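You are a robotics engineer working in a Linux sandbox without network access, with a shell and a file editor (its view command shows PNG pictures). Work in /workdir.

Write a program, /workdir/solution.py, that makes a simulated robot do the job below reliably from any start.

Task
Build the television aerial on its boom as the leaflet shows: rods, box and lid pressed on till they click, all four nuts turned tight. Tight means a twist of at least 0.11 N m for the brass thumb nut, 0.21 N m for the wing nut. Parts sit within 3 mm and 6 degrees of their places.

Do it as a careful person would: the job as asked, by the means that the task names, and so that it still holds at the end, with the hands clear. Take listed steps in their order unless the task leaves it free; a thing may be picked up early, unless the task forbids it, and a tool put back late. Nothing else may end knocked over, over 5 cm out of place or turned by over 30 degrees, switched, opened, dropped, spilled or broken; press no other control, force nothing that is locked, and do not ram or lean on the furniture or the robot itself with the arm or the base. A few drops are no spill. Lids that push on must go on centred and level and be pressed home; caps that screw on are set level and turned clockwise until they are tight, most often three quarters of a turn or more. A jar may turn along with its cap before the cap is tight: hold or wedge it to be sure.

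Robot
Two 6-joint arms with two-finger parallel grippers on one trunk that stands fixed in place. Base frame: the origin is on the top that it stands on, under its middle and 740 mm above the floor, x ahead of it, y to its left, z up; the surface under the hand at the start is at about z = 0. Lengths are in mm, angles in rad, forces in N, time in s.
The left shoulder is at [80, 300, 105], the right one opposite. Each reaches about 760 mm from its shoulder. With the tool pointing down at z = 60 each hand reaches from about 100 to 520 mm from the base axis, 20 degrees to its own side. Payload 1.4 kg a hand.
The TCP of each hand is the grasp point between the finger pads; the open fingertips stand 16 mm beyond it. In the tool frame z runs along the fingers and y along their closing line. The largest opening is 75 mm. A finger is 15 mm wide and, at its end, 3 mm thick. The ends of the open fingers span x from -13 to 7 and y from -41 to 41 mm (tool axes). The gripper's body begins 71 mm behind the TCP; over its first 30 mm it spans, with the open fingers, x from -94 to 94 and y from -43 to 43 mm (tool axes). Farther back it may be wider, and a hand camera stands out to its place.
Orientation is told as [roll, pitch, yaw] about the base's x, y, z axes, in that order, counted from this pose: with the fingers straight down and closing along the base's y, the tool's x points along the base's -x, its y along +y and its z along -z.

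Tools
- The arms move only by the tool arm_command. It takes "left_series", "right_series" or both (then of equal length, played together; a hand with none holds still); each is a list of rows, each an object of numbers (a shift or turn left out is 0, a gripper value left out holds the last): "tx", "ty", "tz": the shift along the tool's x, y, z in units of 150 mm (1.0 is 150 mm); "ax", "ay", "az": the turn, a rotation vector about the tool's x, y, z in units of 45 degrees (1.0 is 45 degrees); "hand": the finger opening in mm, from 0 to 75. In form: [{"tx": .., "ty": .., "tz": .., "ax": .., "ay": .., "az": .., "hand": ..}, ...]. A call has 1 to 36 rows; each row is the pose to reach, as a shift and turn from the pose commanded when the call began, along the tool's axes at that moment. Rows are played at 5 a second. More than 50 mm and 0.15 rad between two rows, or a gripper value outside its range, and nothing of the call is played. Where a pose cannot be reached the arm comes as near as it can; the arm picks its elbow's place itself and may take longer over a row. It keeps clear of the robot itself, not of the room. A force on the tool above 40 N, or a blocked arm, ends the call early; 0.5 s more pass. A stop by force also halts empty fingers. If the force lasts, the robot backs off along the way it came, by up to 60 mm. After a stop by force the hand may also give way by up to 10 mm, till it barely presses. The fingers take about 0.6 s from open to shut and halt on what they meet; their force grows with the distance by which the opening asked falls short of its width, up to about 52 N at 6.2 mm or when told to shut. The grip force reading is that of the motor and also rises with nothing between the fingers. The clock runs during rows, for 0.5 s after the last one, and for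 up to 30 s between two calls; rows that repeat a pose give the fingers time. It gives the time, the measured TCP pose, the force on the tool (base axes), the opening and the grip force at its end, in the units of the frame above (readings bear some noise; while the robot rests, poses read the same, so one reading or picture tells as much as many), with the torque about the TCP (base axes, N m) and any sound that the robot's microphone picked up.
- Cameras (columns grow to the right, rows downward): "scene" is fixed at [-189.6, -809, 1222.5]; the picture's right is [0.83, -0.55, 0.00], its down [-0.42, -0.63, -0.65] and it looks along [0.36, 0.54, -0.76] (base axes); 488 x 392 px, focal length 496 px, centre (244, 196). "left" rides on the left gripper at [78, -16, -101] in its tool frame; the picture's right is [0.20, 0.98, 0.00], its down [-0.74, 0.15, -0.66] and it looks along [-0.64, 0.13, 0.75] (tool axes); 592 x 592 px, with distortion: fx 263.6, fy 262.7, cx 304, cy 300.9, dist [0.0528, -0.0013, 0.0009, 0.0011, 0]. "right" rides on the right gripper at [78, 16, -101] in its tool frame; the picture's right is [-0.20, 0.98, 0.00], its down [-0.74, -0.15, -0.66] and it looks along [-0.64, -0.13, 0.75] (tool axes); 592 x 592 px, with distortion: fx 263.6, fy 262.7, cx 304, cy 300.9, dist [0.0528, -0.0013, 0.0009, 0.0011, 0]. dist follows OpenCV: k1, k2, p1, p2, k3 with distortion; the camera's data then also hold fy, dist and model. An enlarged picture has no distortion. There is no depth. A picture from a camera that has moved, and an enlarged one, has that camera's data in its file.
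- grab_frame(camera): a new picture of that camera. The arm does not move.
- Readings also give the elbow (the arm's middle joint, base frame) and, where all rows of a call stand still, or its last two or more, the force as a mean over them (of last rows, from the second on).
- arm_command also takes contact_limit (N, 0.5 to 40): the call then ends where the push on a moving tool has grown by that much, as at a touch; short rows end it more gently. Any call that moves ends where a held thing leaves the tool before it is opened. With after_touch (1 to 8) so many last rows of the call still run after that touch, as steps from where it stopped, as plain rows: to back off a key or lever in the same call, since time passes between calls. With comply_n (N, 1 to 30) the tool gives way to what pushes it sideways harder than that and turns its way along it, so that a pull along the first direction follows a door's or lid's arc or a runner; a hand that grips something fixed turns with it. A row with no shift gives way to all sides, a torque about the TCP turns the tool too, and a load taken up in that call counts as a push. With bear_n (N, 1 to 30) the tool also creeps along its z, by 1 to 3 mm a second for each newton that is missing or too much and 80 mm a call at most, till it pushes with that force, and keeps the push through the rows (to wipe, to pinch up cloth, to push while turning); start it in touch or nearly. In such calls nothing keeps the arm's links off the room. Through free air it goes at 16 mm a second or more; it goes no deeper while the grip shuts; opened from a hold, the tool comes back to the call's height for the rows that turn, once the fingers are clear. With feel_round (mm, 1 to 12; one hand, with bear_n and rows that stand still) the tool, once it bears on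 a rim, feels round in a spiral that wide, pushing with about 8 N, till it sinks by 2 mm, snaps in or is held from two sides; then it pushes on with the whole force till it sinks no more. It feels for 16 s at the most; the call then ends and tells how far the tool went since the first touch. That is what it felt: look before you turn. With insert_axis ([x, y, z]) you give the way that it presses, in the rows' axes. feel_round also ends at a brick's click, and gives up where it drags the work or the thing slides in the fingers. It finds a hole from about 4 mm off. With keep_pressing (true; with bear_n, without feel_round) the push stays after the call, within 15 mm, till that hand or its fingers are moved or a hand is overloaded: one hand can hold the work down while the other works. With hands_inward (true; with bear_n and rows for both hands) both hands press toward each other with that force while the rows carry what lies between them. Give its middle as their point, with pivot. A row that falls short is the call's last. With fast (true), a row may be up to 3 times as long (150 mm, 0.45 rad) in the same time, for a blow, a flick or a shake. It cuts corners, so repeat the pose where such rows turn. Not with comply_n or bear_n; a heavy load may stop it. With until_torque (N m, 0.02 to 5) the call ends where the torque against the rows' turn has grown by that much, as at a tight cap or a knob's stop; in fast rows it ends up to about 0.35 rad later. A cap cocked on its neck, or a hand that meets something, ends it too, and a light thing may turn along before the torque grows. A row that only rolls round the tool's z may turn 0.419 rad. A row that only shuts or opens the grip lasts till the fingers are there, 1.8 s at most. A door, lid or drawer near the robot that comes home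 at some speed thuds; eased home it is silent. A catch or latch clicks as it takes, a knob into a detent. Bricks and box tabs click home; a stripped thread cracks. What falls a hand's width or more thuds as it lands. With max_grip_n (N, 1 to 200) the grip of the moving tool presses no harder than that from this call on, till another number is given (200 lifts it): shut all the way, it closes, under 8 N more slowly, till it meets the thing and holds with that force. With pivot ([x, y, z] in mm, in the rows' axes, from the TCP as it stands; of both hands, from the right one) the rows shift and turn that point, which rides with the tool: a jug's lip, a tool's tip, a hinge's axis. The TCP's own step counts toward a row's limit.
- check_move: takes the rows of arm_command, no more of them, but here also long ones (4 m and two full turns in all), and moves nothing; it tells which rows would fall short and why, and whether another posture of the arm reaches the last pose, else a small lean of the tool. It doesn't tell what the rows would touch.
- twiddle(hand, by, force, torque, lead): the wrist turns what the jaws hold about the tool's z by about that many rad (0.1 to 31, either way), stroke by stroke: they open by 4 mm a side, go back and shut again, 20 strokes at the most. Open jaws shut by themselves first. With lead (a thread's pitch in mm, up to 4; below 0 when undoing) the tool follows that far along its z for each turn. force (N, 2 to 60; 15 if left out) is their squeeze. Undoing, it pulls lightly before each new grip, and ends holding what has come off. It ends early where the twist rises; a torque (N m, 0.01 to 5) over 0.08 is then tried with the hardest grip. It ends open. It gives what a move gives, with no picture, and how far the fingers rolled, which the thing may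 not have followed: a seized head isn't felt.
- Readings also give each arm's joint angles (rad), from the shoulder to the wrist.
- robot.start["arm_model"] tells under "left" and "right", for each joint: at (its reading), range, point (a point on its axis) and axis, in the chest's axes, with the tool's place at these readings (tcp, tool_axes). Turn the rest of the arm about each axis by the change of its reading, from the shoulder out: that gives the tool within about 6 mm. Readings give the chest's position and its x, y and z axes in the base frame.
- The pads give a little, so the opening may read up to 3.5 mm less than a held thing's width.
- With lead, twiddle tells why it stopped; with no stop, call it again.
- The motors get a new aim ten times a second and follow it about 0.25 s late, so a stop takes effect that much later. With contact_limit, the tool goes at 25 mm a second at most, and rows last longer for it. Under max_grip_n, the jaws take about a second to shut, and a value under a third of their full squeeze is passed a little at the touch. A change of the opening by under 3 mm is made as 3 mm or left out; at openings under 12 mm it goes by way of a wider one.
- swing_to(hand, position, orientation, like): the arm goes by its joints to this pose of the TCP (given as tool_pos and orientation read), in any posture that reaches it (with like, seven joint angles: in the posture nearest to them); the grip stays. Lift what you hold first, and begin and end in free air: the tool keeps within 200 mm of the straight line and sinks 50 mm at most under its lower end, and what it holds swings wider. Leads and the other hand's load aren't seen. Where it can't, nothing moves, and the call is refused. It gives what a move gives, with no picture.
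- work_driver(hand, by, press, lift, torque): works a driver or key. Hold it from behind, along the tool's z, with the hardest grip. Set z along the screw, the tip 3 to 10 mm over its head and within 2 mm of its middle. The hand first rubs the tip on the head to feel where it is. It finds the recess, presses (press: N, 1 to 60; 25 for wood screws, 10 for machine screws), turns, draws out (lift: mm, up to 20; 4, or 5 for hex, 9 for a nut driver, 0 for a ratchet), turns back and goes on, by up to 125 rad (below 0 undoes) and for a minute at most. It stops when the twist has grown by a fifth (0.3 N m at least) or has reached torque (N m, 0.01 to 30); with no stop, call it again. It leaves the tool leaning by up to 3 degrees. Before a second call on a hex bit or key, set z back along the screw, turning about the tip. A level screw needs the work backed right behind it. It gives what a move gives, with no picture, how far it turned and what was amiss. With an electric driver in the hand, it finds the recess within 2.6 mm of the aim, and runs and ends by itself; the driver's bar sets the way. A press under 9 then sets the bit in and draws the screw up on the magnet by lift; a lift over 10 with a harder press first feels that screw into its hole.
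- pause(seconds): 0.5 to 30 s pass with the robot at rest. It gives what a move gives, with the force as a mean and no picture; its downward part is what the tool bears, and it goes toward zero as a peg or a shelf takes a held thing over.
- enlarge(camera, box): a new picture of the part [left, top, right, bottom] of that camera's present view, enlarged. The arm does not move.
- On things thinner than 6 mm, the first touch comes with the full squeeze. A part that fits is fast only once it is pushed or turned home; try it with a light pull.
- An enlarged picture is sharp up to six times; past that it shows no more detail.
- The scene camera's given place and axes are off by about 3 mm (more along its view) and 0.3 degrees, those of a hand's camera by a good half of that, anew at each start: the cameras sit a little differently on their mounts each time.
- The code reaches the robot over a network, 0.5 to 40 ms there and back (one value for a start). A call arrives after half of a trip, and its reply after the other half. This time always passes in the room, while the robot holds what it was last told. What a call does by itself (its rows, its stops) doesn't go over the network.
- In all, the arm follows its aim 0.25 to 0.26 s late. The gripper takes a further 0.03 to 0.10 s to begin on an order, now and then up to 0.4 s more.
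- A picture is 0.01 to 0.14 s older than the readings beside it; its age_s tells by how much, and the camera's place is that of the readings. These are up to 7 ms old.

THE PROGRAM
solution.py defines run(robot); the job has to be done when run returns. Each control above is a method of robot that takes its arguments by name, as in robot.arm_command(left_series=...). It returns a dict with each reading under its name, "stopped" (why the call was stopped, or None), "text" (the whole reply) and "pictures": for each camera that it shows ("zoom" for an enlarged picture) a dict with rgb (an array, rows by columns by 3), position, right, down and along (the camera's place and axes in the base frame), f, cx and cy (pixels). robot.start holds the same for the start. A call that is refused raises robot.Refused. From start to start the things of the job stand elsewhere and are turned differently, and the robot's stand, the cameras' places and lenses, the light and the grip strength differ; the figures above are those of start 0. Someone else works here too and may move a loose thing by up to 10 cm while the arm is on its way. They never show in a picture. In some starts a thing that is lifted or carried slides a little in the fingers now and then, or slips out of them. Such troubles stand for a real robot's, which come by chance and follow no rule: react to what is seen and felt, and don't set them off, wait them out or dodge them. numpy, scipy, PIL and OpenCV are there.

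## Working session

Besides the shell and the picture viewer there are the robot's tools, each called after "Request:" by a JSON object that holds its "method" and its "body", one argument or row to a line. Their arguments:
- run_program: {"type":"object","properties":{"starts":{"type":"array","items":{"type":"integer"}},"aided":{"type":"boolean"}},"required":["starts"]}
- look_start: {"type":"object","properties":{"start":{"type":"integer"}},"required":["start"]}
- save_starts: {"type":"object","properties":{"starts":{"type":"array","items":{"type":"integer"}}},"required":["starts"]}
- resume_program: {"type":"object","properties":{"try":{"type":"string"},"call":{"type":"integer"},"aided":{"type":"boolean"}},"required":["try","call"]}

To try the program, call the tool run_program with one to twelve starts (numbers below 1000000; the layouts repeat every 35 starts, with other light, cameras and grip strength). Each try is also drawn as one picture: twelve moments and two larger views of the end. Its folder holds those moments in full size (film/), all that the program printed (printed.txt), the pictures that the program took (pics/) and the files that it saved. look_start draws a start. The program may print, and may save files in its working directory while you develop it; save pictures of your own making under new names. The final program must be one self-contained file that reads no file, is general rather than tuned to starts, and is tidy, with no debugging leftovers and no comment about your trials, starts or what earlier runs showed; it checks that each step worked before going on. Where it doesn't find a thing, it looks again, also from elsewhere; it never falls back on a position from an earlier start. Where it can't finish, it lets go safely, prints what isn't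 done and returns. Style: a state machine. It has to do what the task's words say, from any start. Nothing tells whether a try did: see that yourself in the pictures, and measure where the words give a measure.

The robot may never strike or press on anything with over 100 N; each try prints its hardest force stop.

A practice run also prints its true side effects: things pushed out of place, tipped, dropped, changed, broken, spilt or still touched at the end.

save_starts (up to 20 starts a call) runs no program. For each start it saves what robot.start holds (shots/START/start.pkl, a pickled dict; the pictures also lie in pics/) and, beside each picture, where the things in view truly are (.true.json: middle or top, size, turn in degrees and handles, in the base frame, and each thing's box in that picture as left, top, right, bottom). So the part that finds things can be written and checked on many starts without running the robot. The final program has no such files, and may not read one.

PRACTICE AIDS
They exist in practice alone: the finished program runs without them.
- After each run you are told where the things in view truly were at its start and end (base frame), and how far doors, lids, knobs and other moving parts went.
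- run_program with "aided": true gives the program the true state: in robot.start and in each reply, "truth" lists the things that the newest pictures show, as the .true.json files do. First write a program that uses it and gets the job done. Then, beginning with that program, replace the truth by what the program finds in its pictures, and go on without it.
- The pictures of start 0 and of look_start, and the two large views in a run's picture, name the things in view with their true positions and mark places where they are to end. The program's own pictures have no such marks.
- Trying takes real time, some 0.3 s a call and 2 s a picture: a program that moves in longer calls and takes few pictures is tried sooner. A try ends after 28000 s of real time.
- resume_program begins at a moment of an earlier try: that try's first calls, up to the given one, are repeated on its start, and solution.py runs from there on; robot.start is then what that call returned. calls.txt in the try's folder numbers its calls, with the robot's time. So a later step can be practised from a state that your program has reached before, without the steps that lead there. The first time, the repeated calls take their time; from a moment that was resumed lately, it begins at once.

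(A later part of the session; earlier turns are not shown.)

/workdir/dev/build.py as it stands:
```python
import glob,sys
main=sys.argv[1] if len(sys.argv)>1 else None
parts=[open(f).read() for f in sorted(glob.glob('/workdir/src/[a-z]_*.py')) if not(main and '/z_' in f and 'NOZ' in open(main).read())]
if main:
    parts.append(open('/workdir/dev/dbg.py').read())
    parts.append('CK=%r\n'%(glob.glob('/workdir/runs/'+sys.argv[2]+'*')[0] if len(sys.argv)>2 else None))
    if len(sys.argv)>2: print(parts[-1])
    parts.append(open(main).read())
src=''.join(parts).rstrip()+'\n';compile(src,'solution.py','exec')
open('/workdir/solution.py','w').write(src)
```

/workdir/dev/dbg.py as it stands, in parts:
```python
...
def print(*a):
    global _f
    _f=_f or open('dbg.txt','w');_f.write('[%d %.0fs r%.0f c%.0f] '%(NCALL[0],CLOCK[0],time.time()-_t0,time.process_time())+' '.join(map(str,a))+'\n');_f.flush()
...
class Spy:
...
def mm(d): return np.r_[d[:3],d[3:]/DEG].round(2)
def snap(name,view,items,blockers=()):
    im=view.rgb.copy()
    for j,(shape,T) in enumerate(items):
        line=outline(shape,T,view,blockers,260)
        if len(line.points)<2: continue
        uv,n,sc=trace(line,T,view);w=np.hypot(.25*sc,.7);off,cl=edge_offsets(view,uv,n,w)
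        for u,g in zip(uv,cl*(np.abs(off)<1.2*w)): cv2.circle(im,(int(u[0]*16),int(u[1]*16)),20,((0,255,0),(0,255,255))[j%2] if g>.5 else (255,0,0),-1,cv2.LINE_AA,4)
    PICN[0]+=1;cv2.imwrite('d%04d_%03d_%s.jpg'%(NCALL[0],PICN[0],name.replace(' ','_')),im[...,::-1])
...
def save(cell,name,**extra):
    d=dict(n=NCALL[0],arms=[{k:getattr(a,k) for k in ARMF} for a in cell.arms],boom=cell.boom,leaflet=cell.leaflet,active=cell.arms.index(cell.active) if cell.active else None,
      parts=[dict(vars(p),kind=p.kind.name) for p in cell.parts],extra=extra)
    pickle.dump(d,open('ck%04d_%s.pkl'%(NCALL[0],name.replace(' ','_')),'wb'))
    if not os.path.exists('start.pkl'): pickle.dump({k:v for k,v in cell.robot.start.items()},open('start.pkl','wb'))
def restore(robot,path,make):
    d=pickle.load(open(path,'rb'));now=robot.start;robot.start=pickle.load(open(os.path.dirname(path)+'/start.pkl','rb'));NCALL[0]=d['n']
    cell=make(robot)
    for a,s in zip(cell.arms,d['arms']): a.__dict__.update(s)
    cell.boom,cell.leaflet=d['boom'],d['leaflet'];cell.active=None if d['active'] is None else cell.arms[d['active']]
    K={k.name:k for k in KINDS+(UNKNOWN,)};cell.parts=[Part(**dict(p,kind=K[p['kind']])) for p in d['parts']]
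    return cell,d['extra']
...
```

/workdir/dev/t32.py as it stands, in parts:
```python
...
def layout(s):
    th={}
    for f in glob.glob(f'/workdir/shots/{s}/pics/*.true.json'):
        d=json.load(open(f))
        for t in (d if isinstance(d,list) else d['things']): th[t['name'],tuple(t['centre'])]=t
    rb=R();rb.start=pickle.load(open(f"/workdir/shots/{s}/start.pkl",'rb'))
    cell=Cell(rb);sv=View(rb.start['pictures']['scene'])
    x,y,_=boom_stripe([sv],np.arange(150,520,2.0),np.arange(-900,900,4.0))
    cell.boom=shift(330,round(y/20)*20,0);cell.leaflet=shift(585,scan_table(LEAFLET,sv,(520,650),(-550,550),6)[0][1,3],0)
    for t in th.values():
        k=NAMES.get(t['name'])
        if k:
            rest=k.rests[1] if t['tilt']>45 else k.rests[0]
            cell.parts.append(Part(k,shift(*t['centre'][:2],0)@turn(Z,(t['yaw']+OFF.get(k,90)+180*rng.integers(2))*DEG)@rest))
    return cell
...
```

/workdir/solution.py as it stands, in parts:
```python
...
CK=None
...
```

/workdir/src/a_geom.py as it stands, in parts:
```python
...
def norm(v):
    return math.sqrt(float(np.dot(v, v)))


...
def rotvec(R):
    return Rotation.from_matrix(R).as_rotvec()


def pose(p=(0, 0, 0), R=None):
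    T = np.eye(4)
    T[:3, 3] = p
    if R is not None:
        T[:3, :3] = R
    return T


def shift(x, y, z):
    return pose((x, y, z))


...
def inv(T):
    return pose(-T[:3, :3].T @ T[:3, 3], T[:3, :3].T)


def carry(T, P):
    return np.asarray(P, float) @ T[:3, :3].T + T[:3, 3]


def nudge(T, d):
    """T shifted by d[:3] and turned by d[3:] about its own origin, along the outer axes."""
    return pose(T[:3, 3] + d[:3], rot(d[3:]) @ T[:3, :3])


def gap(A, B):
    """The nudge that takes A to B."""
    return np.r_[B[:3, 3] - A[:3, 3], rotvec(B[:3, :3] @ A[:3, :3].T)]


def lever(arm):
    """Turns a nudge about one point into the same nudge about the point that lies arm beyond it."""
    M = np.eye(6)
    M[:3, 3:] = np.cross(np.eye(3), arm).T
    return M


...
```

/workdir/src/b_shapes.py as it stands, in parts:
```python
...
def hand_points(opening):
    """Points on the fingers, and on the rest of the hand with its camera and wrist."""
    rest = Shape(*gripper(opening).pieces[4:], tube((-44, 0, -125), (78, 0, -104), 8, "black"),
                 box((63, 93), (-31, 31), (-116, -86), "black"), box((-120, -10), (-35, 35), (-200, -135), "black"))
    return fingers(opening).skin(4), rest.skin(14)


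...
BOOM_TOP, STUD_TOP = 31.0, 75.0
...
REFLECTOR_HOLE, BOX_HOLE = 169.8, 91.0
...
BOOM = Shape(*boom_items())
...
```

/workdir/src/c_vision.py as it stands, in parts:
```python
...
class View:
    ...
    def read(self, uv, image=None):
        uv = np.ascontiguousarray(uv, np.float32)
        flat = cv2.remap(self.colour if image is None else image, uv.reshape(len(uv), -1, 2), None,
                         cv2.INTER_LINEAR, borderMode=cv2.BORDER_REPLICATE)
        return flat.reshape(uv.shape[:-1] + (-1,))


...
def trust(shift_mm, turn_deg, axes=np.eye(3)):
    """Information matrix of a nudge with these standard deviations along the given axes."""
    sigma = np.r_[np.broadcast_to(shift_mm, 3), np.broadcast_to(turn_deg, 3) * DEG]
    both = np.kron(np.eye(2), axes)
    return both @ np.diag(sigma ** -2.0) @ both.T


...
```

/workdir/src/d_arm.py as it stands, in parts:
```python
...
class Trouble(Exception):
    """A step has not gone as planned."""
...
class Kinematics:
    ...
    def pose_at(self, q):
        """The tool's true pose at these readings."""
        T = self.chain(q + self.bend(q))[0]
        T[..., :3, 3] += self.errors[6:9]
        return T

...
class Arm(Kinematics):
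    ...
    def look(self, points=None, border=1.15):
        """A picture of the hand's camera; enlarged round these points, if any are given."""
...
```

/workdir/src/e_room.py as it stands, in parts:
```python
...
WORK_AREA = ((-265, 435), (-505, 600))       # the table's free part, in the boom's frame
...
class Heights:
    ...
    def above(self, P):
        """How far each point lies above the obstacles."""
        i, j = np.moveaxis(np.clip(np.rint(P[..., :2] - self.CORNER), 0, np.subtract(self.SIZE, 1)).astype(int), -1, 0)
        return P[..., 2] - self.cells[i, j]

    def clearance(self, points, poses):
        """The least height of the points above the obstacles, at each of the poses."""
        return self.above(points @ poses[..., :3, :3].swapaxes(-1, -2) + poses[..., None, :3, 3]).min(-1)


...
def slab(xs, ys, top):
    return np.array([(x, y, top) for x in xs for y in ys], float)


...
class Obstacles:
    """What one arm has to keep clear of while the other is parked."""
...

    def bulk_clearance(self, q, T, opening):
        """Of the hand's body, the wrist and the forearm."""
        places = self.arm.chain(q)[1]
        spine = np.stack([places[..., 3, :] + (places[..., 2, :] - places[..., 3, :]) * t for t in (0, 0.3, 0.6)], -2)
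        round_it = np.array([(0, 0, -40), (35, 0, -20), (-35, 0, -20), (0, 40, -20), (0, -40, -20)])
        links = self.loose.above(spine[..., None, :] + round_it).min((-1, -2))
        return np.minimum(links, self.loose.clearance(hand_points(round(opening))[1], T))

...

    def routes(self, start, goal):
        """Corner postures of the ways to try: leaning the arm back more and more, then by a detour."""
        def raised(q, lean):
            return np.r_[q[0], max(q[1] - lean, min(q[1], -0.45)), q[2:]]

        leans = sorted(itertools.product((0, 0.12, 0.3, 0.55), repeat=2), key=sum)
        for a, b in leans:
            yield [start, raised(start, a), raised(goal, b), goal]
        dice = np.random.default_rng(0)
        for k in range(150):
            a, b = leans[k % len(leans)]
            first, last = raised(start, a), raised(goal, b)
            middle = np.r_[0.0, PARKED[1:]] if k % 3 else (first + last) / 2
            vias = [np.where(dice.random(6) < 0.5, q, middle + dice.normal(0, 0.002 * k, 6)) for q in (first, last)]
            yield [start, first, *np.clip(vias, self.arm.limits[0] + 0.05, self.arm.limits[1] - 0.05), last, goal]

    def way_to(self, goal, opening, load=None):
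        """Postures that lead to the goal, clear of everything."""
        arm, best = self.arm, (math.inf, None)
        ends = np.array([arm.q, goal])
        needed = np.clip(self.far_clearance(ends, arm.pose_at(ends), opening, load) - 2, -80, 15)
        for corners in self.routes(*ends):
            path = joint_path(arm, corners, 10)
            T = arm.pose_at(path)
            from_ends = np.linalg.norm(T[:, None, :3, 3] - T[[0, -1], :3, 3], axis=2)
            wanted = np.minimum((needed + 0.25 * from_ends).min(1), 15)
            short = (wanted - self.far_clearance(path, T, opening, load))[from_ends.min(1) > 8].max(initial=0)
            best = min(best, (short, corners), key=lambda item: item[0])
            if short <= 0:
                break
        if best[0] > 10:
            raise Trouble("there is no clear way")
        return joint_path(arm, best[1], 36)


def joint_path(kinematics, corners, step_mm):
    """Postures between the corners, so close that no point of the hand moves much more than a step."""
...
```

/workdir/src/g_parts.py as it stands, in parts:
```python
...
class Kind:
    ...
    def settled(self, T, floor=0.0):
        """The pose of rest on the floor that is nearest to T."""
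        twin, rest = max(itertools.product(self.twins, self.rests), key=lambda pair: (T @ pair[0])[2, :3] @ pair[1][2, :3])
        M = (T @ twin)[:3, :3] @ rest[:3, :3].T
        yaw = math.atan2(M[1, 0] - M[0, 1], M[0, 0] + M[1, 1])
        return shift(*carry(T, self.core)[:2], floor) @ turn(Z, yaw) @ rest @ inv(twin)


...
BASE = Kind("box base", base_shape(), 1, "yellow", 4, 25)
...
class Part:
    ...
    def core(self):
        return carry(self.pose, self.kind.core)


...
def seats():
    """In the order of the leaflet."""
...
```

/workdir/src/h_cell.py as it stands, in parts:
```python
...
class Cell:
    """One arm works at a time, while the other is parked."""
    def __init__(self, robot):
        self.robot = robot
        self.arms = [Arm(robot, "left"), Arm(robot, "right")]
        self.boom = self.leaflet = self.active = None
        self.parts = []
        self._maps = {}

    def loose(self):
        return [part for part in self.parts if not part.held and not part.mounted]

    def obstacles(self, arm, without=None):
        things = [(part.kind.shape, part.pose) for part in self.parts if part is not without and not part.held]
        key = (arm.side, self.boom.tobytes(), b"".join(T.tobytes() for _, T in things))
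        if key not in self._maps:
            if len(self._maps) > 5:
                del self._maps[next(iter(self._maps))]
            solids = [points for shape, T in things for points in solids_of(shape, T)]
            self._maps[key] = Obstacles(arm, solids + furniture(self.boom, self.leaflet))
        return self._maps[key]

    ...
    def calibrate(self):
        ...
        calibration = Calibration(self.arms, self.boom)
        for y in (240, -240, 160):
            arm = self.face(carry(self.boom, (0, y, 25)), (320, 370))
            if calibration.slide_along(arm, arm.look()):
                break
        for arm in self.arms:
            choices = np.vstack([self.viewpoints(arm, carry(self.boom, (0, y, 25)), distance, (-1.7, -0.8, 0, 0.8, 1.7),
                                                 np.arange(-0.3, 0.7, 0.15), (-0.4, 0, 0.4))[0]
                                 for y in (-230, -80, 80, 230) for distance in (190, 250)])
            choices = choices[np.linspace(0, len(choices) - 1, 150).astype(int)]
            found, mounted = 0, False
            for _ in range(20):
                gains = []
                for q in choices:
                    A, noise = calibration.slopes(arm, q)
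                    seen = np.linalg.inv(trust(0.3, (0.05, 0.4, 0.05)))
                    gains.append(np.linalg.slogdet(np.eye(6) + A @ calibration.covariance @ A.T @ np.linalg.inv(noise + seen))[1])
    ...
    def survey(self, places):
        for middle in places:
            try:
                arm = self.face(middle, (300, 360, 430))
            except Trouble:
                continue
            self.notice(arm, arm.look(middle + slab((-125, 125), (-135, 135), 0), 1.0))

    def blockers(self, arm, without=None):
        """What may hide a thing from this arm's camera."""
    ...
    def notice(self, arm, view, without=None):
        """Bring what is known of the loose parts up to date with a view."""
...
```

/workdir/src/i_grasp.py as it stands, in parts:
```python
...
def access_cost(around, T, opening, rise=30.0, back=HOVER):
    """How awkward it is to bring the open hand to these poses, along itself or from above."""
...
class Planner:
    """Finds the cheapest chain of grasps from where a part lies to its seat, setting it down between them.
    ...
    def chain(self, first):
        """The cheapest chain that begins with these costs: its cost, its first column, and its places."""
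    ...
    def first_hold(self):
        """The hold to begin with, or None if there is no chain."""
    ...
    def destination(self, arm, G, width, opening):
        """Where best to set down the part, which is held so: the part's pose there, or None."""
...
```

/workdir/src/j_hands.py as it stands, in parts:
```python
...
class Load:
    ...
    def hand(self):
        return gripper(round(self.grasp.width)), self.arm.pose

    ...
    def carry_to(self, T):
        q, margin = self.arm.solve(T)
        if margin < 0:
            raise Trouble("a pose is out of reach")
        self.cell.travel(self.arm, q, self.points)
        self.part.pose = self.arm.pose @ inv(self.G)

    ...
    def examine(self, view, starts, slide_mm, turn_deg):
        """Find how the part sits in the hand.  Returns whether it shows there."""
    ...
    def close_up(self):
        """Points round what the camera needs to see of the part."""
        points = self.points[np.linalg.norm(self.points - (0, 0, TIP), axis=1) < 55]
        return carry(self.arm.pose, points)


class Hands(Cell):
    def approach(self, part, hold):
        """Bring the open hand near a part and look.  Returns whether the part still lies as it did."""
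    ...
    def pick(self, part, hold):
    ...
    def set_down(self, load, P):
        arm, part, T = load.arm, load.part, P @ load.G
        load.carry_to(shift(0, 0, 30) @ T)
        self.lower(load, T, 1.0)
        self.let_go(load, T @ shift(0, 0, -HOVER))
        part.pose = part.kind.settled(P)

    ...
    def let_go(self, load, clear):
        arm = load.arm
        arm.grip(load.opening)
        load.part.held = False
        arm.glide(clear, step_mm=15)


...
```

```bash
cd /workdir; export OMP_NUM_THREADS=1; python - <<'E'
p='/workdir/src/e_room.py';s=open(p).read()
a=s.index("    def bulk_clearance(");b=s.index("    def routes(")
s=s[:a]+'''    def room(self, P):
        """How far the points lie above the obstacles, at the least; 0 if one of them is close beside an obstacle."""
        return np.minimum(self.tight.above(P).min(-1), np.maximum(self.loose.above(P).min(-1), 0))

    def bulk_clearance(self, q, T, opening):
        """Of the hand's body, the wrist and the forearm."""
        places = self.arm.chain(q)[1]
        round_it = np.array([(0, 0, -40), (35, 0, -20), (-35, 0, -20), (0, 40, -20), (0, -40, -20)])
        links = [places[..., 3:4, :] * (1 - t) + places[..., 2:3, :] * t + round_it for t in (0, 0.3, 0.6)]
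        return self.room(np.concatenate(links + [carry_all(T, hand_points(round(opening))[1])], -2))

    def far_clearance(self, q, T, opening, load=None):
        """Of the whole hand, and of the points that it carries."""
        points = hand_points(round(opening))[0][::3]
        points = points if load is None else np.r_[points, load]
        return np.minimum(self.room(carry_all(T, points)), self.bulk_clearance(q, T, opening))

'''+s[b:]
s=s.replace("        return self.above(points @ poses[..., :3, :3].swapaxes(-1, -2) + poses[..., None, :3, 3]).min(-1)","        return self.above(carry_all(poses, points)).min(-1)")
a=s.index("        needed = np.clip(self.far_clearance(ends");b=s.index("            best = min(best, (short")
s=s[:a]+'''        needed = np.clip(self.far_clearance(ends, arm.pose_at(ends), opening, load) - 2, 0, 15)
        for corners in self.routes(*ends):
            path = joint_path(arm, corners, 10)
            gone = 10.0 * np.arange(len(path))
            wanted = np.minimum(np.minimum(needed[0] + 0.2 * gone, needed[1] + 0.2 * gone[::-1]), 15)
            clear = self.far_clearance(path, arm.pose_at(path), opening, load)
            short = (wanted - clear + 20 * (clear < 0))[1:].max(initial=0)
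'''+s[b:]
open(p,'w').write(s)
p='/workdir/src/a_geom.py';s=open(p).read()
s=s.replace('''def nudge(T, d):''','''def carry_all(poses, P):
    """The points, carried by each of a stack of poses."""
    return P @ poses[..., :3, :3].swapaxes(-1, -2) + poses[..., None, :3, 3]


def nudge(T, d):''')
open(p,'w').write(s)
p='/workdir/src/h_cell.py';s=open(p).read()
s=s.replace("self.parts = []\n","self.parts, self.surveyed = [], False\n")
s=s.replace("key = (arm.side, self.boom.tobytes(),","key = (arm.side, self.surveyed, self.boom.tobytes(),")
s=s.replace('''            self._maps[key] = Obstacles(''','''            if not self.surveyed:
                solids += [carry(self.boom, slab(*WORK_AREA, 42)), carry(self.boom, slab((-30, 30), (170, 300), 88))]
            self._maps[key] = Obstacles(''')
s=s.replace("for distance in (190, 250)])","for distance in (215, 260)])")
s=s.replace('''            self.notice(arm, arm.look(middle + slab((-125, 125), (-135, 135), 0), 1.0))
''','''            self.notice(arm, arm.look(middle + slab((-125, 125), (-135, 135), 0), 1.0))
        self.surveyed = True
''')
open(p,'w').write(s)
p='/workdir/dev/dbg.py';s=open(p).read()
s=s.replace("    cell.boom,cell.leaflet=d['boom'],d['leaflet'];","    cell.surveyed=True;cell.boom,cell.leaflet=d['boom'],d['leaflet'];")
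open(p,'w').write(s)
p='/workdir/dev/t32.py';s=open(p).read()
s=s.replace("cell=Cell(rb);","cell=Cell(rb);cell.surveyed=True;")
open(p,'w').write(s)
E
cat > src/k_mount.py <<'E'
class Fitter:
    """Brings a held part to its seat, guided by pictures that show both the part and what it goes on."""

    def __init__(self, cell, load, seat):
        self.cell, self.load, self.arm, self.seat, self.boom = cell, load, load.arm, seat, cell.boom
        under = [part for part in cell.parts if part.mounted and part.kind is BASE]
        on_base = under and abs(seat.place[1] - BOX_HOLE) < 40
        self.guide, self.guide_place = (BASE.shape, shift(0, BOX_HOLE, BOOM_TOP)) if on_base else (BOOM, np.eye(4))
        options = [seat.pose(cell.boom) @ twin for twin in load.kind.twins]
        costs = access_cost(cell.obstacles(self.arm), np.array(options) @ load.G, load.opening, seat.entry + 8, 20)
        self.cost, self.twin = costs.min(), load.kind.twins[np.argmin(costs)]

    def tool_at(self, height, across=(0, 0)):
        """The tool's pose with the part so high above its seat."""
        return self.seat.pose(self.boom) @ shift(*across, height) @ self.twin @ self.load.G

    def offset(self):
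        """The part's nudge from its seat, along the boom's axes."""
        return gap(np.eye(4), inv(self.seat.pose(self.boom)) @ self.arm.pose @ inv(self.load.G) @ inv(self.twin))

    def blockers(self, without):
        move = self.boom @ inv(self.cell.boom)
        things = [(part.kind.shape, move @ part.pose) for part in self.cell.parts if part.mounted]
        things += [(self.load.kind.shape, self.load.part.pose), (BOOM, self.boom), self.load.hand()]
        return [thing for thing in things if thing[0] is not without]

    def find_guide(self, shape, place, view, shift_mm, turn_deg):
        expected = self.boom @ place
        about = lever(expected[:3, 3] - self.seat.pose(self.boom)[:3, 3])
        found = seek(shape, expected, view, about @ np.linalg.inv(trust(shift_mm, turn_deg)) @ about.T, self.blockers(shape))
        if found.score > 0.45:
            self.boom = found.pose @ inv(place)
        return found.score > 0.45

    def look_wide(self):
        view = self.arm.look()
        if not self.load.examine(view, [self.load.G], 1.5, 2.5):
            raise Trouble(f"the {self.load.kind.name} does not show in the hand")
        if not self.find_guide(BOOM, np.eye(4), view, 2.0, 0.6):
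            raise Trouble("the boom does not show under the hand")

    def look_close(self):
        seat = carry(self.seat.pose(self.boom), np.clip(self.load.kind.skin, (-42, -42, -15), (42, 42, 0)))
        view = self.arm.look(np.r_[self.load.close_up(), seat], 1.1)
        self.load.examine(view, [self.load.G], 0.6, 1.0)
        self.find_guide(self.guide, self.guide_place, view, 0.6, 0.15)

    def align(self):
        """Hold the part just above where it enters."""
        self.load.carry_to(self.tool_at(self.seat.entry + 12))
        self.look_wide()
        for _ in range(4):
            self.load.move(self.tool_at(self.seat.entry + 3), step_mm=4, step_rad=0.03)
            self.look_close()
            off = self.offset()
            if norm(off[:2]) < 0.35 and norm(off[3:]) < 0.012:
                break


E
cat >> dev/dbg.py <<'E'
def _wrap(cls,name,after):
    f=getattr(cls,name)
    def g(self,*a,**k):
        r=f(self,*a,**k);after(self,r,*a,**k);return r
    setattr(cls,name,g)
_seek=seek;LAST=[]
def seek(*a,**k):
    r=_seek(*a,**k);LAST.append((a[0],r,a[2],a[4] if len(a)>4 else ()));del LAST[:-4];return r
def _ex(self,ok,view,starts,*a):
    own=min((inv(t@self.grasp.pose)@self.G for t in self.kind.twins),key=lambda M:norm(rotvec(M[:3,:3])))
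    print('  held',self.kind.name,ok,[round(l[1].score,2) for l in LAST[-len(starts):]],'G-nominal',mm(gap(np.eye(4),own)),'change',mm(gap(np.eye(4),inv(starts[0])@self.G)),'gap',self.arm.opening)
    if len(starts)>1 or not ok: snap('held_'+self.kind.name,view,[(self.kind.shape,self.part.pose)],[self.hand()])
_wrap(Load,'examine',_ex)
def _fg(self,ok,shape,place,view,*a):
    print('  guide',ok,round(LAST[-1][1].score,2),'seat vs map',mm(gap(self.seat.pose(self.cell.boom),self.seat.pose(self.boom))),'offset',mm(self.offset()))
    v=view;snap('guide_'+self.load.kind.name,v,[(shape,self.boom@place),(self.load.kind.shape,self.load.part.pose)],[self.load.hand()])
_wrap(Fitter,'find_guide',_fg)
_refind=refind
def refind(part,view,blockers,floor):
    r=_refind(part,view,blockers,floor);print('  refind',part.kind.name,round(r.score,2),'moved',mm(gap(part.pose,r.pose)),'vs rest',mm(gap(part.kind.settled(r.pose,floor),r.pose))[2:5]);snap('hover_'+part.kind.name,view,[(part.kind.shape,r.pose)],blockers);return r
def state(arm,*a):
    print(*a,'p',arm.pose[:3,3].round(1),'F',arm.force,'aim-m',((arm.aim-arm.motors)*1e3).round(),'gap',arm.opening)
def fetch(cell,seat):
    """dev: bring a part of the seat's kind into a mounting grasp"""
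    for _ in range(8):
        part=min((p for p in cell.loose() if p.kind is seat.kind),key=lambda p:norm(p.core-seat.pose(cell.boom)[:3,3]))
        pl=Planner(cell,part,seat);h=pl.first_hold()
        print('PLAN',part.kind.name,part.core.round(),h.arm.side,'w',h.grasp.width,'cost %.2f'%h.cost,'tool z',h.tool[:3,2].round(2),'mounts',h.grasp.mounts)
        if not cell.approach(part,h): continue
        load=cell.pick(part,h)
        if h.grasp.mounts:
            ft=Fitter(cell,load,seat)
            if ft.cost<np.inf: return ft
        P=pl.destination(load.arm,load.G,load.grasp.width,load.opening);print('  dest',P[:3,3].round(),'tilt',round(math.degrees(math.acos(P[2,2]))))
        cell.set_down(load,P);state(load.arm,'  set down')
E
cat > dev/m3.py <<'E'
# NOZ
def run(robot):
    robot=Spy(robot);cell,_=restore(robot,CK,Hands);S=seats()
    for seat in S[:2]:
        ft=fetch(cell,seat);arm=ft.arm;ft.align()
        for h in (seat.entry-4,seat.entry/2,0.5,-1.5):
            ft.load.move(ft.tool_at(h),step_mm=3);state(arm,'at',h,mm(ft.offset()));ft.look_close()
            if ft.offset()[2]>h+3: break
        cell.let_go(ft.load,arm.pose@shift(0,0,-40));ft.load.part.mounted=True;ft.load.part.pose=seat.pose(cell.boom)
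        snap('done',arm.look(carry(seat.pose(ft.boom),seat.kind.skin),1.5),[(seat.kind.shape,seat.pose(ft.boom))])
        save(cell,seat.kind.name)
E
python dev/build.py dev/m3.py 017_start0/ck
```

```text
CK='/workdir/runs/017_start0/ck0103_survey.pkl'
```

Request:
{"method": "resume_program", "body": {
  "try": "017_start0",
  "call": 103,
  "aided": true
}}

```text
start 0: the program ran to its end; ended at 331 s after 62 calls; force stops 0; side effects: none; picture: runs/019_start0/film.png
truly, at the start (base frame, mm): folded dipole middle [476.0, 504.0, 11.0], turned -149.0 degrees; matching board middle [478.0, 52.0, 7.0], turned -87.0 degrees; mast clamp block middle [227.0, 440.0, 11.0], turned 176.0 degrees; mast clamp strap middle [687.0, 407.0, 8.0], turned 54.0 degrees; short aerial rod middle [195.0, -409.0, 8.0], turned 138.0 degrees; short aerial rod middle [196.0, -222.0, 8.0], turned -12.0 degrees; short aerial rod middle [444.0, -271.0, 8.0], turned 22.0 degrees; short aerial rod middle [582.0, -336.0, 8.0], turned 149.0 degrees; short aerial rod middle [331.0, -394.0, 8.0], turned 36.0 degrees; short aerial rod middle [587.0, -437.0, 8.0], turned -104.0 degrees; short aerial rod middle [184.0, 0.0, 8.0], turned -176.0 degrees; short aerial rod middle [416.0, -127.0, 8.0], turned -11.0 degrees; long reflector rod middle [160.0, 204.0, 8.0], turned -6.0 degrees; junction box base middle [457.0, 291.0, 19.0], turned -83.0 degrees; brass thumb nut middle [484.0, -77.0, 9.0], turned 167.0 degrees; junction box lid middle [494.0, 162.0, 18.0], turned 69.0 degrees
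truly, at the end (base frame, mm): folded dipole middle [476.0, 504.0, 11.0], turned -149.0 degrees; matching board middle [478.0, 52.0, 7.0], turned -87.0 degrees; mast clamp block middle [329.0, 257.0, 42.0], turned 90.0 degrees; mast clamp strap middle [329.0, 258.0, 61.0], turned -90.0 degrees; short aerial rod middle [444.0, -271.0, 8.0], turned 22.0 degrees; short aerial rod middle [582.0, -336.0, 8.0], turned 149.0 degrees; short aerial rod middle [331.0, -394.0, 8.0], turned 36.0 degrees; short aerial rod middle [587.0, -437.0, 8.0], turned -104.0 degrees; short aerial rod middle [184.0, 0.0, 8.0], turned -176.0 degrees; short aerial rod middle [416.0, -127.0, 8.0], turned -11.0 degrees; long reflector rod middle [160.0, 204.0, 8.0], turned -6.0 degrees; junction box base middle [457.0, 291.0, 19.0], turned -83.0 degrees; brass thumb nut middle [258.0, -124.0, 9.0], turned -39.0 degrees; junction box lid middle [494.0, 162.0, 18.0], turned 69.0 degrees; wing nut middle [412.0, 167.0, 5.0], turned 132.0 degrees; wing nut middle [487.0, -127.0, 5.0], turned -158.0 degrees
```

```bash
cd /workdir; r=$(ls -d runs/* | tail -1); echo $r; cat $r/dbg.txt | cut -c1-220; ls $r | tr '\n' ' '
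```

```text
runs/019_start0
[103 0s r95 c1] PLAN clamp block [236. 439.  13.] left w 18 cost 0.00 tool z [-0.01 -0.01 -1.  ] mounts True
[105 254s r99 c2]   refind clamp block 0.75 moved [ 3.   -1.25 -1.48  1.07 -0.16 -0.18] vs rest [0.28 0.65 0.3 ]
[109 260s r104 c2]   held clamp block True [0.91, 0.91] G-nominal [-2.45 -0.25  2.06 -0.82 -0.79 -0.63] change [-1.99 -0.25  1.97 -0.82 -0.76 -0.63] gap 18.1
[111 265s r109 c2]   held clamp block True [0.75] G-nominal [-2.   -0.33  1.52 -0.93 -0.51 -0.65] change [ 0.44 -0.06 -0.54 -0.11  0.28 -0.02] gap 18.1
[111 265s r109 c2]   guide True 0.72 seat vs map [ 0.94  1.14 -0.38  0.17 -0.07  0.22] offset [-3.76 -1.19 55.68 -0.56  0.65 -0.26]
[113 266s r111 c2]   held clamp block True [0.89] G-nominal [-2.4  -0.26  1.99 -0.79 -0.76 -0.62] change [-0.39  0.05  0.47  0.14 -0.25  0.03] gap 18.1
[113 266s r111 c2]   guide True 0.69 seat vs map [ 0.28 -0.    0.45  0.17 -0.03  0.16] offset [ 1.31  1.27 46.    0.19 -0.29  0.15]
[115 268s r113 c2]   held clamp block True [0.86] G-nominal [-2.43 -0.23  2.06 -0.94 -0.8  -0.63] change [-0.03  0.03  0.07 -0.15 -0.04 -0.02] gap 18.1
[115 268s r113 c2]   guide True 0.66 seat vs map [ 0.64  1.66  0.51  0.17 -0.01  0.04] offset [-1.61 -0.44 45.92  0.14  0.42  0.25]
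[117 269s r114 c2]   held clamp block True [0.9] G-nominal [-2.45 -0.26  2.09 -0.81 -0.84 -0.57] change [-0.02 -0.03  0.03  0.14 -0.03  0.06] gap 18.1
[117 269s r114 c2]   guide True 0.68 seat vs map [-0.23 -0.46  1.28  0.18  0.04 -0.05] offset [ 1.3   2.23 45.11  0.06 -0.11  0.13]
[119 270s r116 c2]   held clamp block True [0.88] G-nominal [-2.46 -0.19  2.12 -1.11 -0.85 -0.66] change [-0.01  0.06  0.03 -0.31 -0.02 -0.08] gap 18.1
[119 270s r116 c2]   guide True 0.73 seat vs map [ 1.08  1.86  1.1   0.16  0.11 -0.17] offset [-2.9  -2.32 46.13  0.12  0.43  0.03]
[120 272s r118 c2] at 40 [-0.02 -0.96 41.69 -0.12  0.01 -0.13] p [339.8 254.5  89.7] F [ 1.2 -0.6  2.3] aim-m [-2.  2. 10. -9.  4. -0.] gap 18.1
[121 272s r118 c2]   held clamp block True [0.89] G-nominal [-2.43 -0.25  2.08 -0.84 -0.89 -0.56] change [ 0.03 -0.05 -0.04  0.27 -0.04  0.09] gap 18.1
[121 272s r118 c3]   guide True 0.7 seat vs map [-0.31  0.52  1.69  0.15  0.19 -0.16] offset [ 1.43  0.36 41.07 -0.07 -0.34 -0.04]
[122 274s r121 c3] at 22.0 [ 0.46 -0.21 21.2  -0.04 -0.22  0.24] p [338.8 254.   69.8] F [ 0.1 -0.7 -0.7] aim-m [-1.  1.  0.  5.  2. -5.] gap 18.1
[123 274s r122 c3]   held clamp block True [0.84] G-nominal [-2.46 -0.04  2.21 -1.74 -0.94 -0.71] change [-0.03  0.21  0.13 -0.9  -0.05 -0.14] gap 18.1
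[123 274s r122 c3]   guide True 0.76 seat vs map [-0.09  1.1   1.54  0.14  0.18 -0.15] offset [-0.21 -0.75 21.48  0.02  0.69  0.07]
[124 277s r124 c3] at 0.5 [ 0.28  0.32 -0.53  0.22  0.09  0.01] p [339.  255.   47.8] F [ 1.8 -1.6  0.8] aim-m [-2. -4.  4. -1. -2. -0.] gap 18.1
[125 277s r125 c3]   held clamp block True [0.76] G-nominal [-2.48 -0.14  2.2  -1.15 -0.93 -0.66] change [-0.01 -0.11 -0.01  0.59  0.01  0.05] gap 18.1
[125 277s r125 c3]   guide True 0.6 seat vs map [ 0.15  0.93  1.75  0.02  0.45 -0.07] offset [ 0.32  0.51 -0.75  0.33 -0.77 -0.01]
[126 278s r126 c3] at -1.5 [ 0.01 -0.46 -1.17 -0.14 -0.13 -0.23] p [338.9 254.2  47.4] F [-2.7  1.   0.6] aim-m [-1.  4.  2. -1.  3.  3.] gap 18.1
[127 278s r127 c3]   held clamp block True [0.77] G-nominal [-2.48 -0.19  2.21 -1.08 -0.97 -0.56] change [-0.   -0.04  0.01  0.07 -0.05  0.1 ] gap 18.1
[127 278s r127 c3]   guide True 0.62 seat vs map [ 0.02  0.36  1.63  0.02  0.65 -0.1 ] offset [ 0.2   0.13 -1.04 -0.1  -0.4  -0.1 ]
[130 281s r130 c3] PLAN strap [697. 408.   5.] left w 18 cost 1.34 tool z [ 0.67  0.31 -0.67] mounts False
[132 287s r134 c4]   refind strap 0.75 moved [ 0.19 -5.58 -2.73 -0.14 -0.11 -0.83] vs rest [-3.58 -0.22  0.26]
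[138 296s r140 c5]   held strap True [0.53, 0.33] G-nominal [ 3.61 -0.01 -2.19  0.46 -3.33 -0.35] change [ 1.51 -0.01 -4.03  0.46 -3.15 -0.35] gap 17.3
[138 296s r140 c5]   dest [365. 485.   2.] tilt 3
[142 306s r146 c5]   set down p [320.5 510.4  54.8] F [-0.1  0.5 -1. ] aim-m [ -1. -12.   3.  -2.   1.   2.] gap 46.4
[142 306s r146 c5] PLAN strap [365. 485.   6.] left w 18 cost 0.00 tool z [ 0.  0. -1.] mounts True
[144 308s r149 c5]   refind strap 0.85 moved [-0.34 -0.63  0.97  0.39  1.07 -0.88] vs rest [0.97 0.4  1.07]
[150 317s r153 c5]   held strap True [0.88, 0.88] G-nominal [ 1.29 -0.04  0.7  -0.39  0.05  0.19] change [ 0.89 -0.04  0.73 -0.39 -0.07  0.19] gap 17.5
[152 320s r156 c6]   held strap True [0.74] G-nominal [ 1.2  -0.07  1.17 -0.4  -0.13  0.37] change [-0.1  -0.04  0.48 -0.02 -0.18  0.18] gap 17.5
[152 320s r157 c6]   guide True 0.72 seat vs map [ 1.23  1.28 -0.07  0.27  0.03  0.35] offset [-1.96 -1.68 32.6  -0.35  0.34 -0.44]
[154 322s r158 c6]   held strap True [0.9] G-nominal [ 1.22 -0.08  0.79 -0.5   0.09  0.26] change [ 0.02 -0.   -0.39 -0.1   0.22 -0.11] gap 17.5
[154 322s r158 c6]   guide False 0.4 seat vs map [ 1.23  1.28 -0.07  0.27  0.03  0.35] offset [ 0.2   0.13 22.62 -0.21 -0.04 -0.16]
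[155 323s r160 c6] at 18 [-0.16 -0.04 17.13 -0.15 -0.06 -0.13] p [339.8 258.5  92.3] F [-1.1  1.1 -1.1] aim-m [ 1.  2. -4.  4.  2.  3.] gap 17.5
[156 323s r161 c6]   held strap True [0.91] G-nominal [ 1.25 -0.07  0.75 -0.47  0.06  0.24] change [ 0.03  0.01 -0.04  0.04 -0.03 -0.03] gap 17.5
[156 323s r161 c6]   guide True 0.61 seat vs map [0.06 0.13 0.7  0.24 0.15 0.36] offset [ 0.99  1.07 16.32 -0.09 -0.21 -0.17]
[157 324s r162 c6] at 11.0 [-0.64 -1.21  9.57 -0.08 -0.16 -0.17] p [338.2 256.2  85.5] F [ 1.7  0.3 -0.5] aim-m [-4.  4. -8.  8. -1. -2.] gap 17.5
[158 324s r163 c6]   held strap True [0.82] G-nominal [ 1.24 -0.07  0.74 -0.5   0.03  0.2 ] change [-0.01 -0.   -0.01 -0.04 -0.03 -0.04] gap 17.5
[158 324s r163 c6]   guide True 0.58 seat vs map [-0.45  0.09  1.34  0.28  0.14  0.28] offset [-0.14 -1.16  8.93 -0.08 -0.11 -0.13]
[159 326s r164 c6] at 0.5 [ 0.41 -0.65 -0.71 -0.06 -0.05  0.01] p [338.7 256.8  75.9] F [ 3.8 -1.1  0.7] aim-m [-1. -2. -1.  4. -0. -4.] gap 17.5
[160 326s r165 c6]   held strap True [0.84] G-nominal [ 1.27  0.01  0.73 -0.3   0.01  0.18] change [ 0.03  0.07 -0.02  0.21 -0.02 -0.02] gap 17.5
[160 326s r165 c6]   guide True 0.66 seat vs map [-0.12 -0.64  1.66  0.27  0.35  0.24] offset [ 0.09  0.06 -1.05 -0.04 -0.47  0.04]
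[161 327s r166 c6] at -1.5 [ 0.22  0.6  -0.86 -0.01 -0.29 -0.26] p [338.9 257.3  76.1] F [0.5 0.5 0.7] aim-m [ 4.  6. -2.  2. -1.  5.] gap 17.5
[162 327s r167 c6]   held strap True [0.83] G-nominal [ 1.27 -0.1   0.72 -0.48  0.05  0.22] change [ 0.   -0.1  -0.01 -0.19  0.04  0.04] gap 17.5
[162 327s r167 c6]   guide True 0.63 seat vs map [ 0.61 -0.13  1.71  0.33  0.37  0.26] offset [-0.49  0.07 -0.92 -0.11 -0.12 -0.25]
calls.txt ck0130_clamp_block.pkl ck0165_strap.pkl d0105_001_hover_clamp_block.jpg d0109_002_held_clamp_block.jpg d0111_003_guide_clamp_block.jpg d0113_004_guide_clamp_block.jpg d0115_005_guide_clamp_block.jpg d0117_006_guide_clamp_block.jpg d0119_007_guide_clamp_block.jpg d0121_008_guide_clamp_block.jpg d0123_009_guide_clamp_block.jpg d0125_010_guide_clamp_block.jpg d0127_011_guide_clamp_block.jpg d0130_012_done.jpg d0132_013_hover_strap.jpg d0138_014_held_strap.jpg d0144_015_hover_strap.jpg d0150_016_held_strap.jpg d0152_017_guide_strap.jpg d0154_018_guide_strap.jpg d0156_019_guide_strap.jpg d0158_020_guide_strap.jpg d0160_021_guide_strap.jpg d0162_022_guide_strap.jpg d0165_023_done.jpg dbg.txt film film.png pics printed.txt solution.py start.pkl 
```

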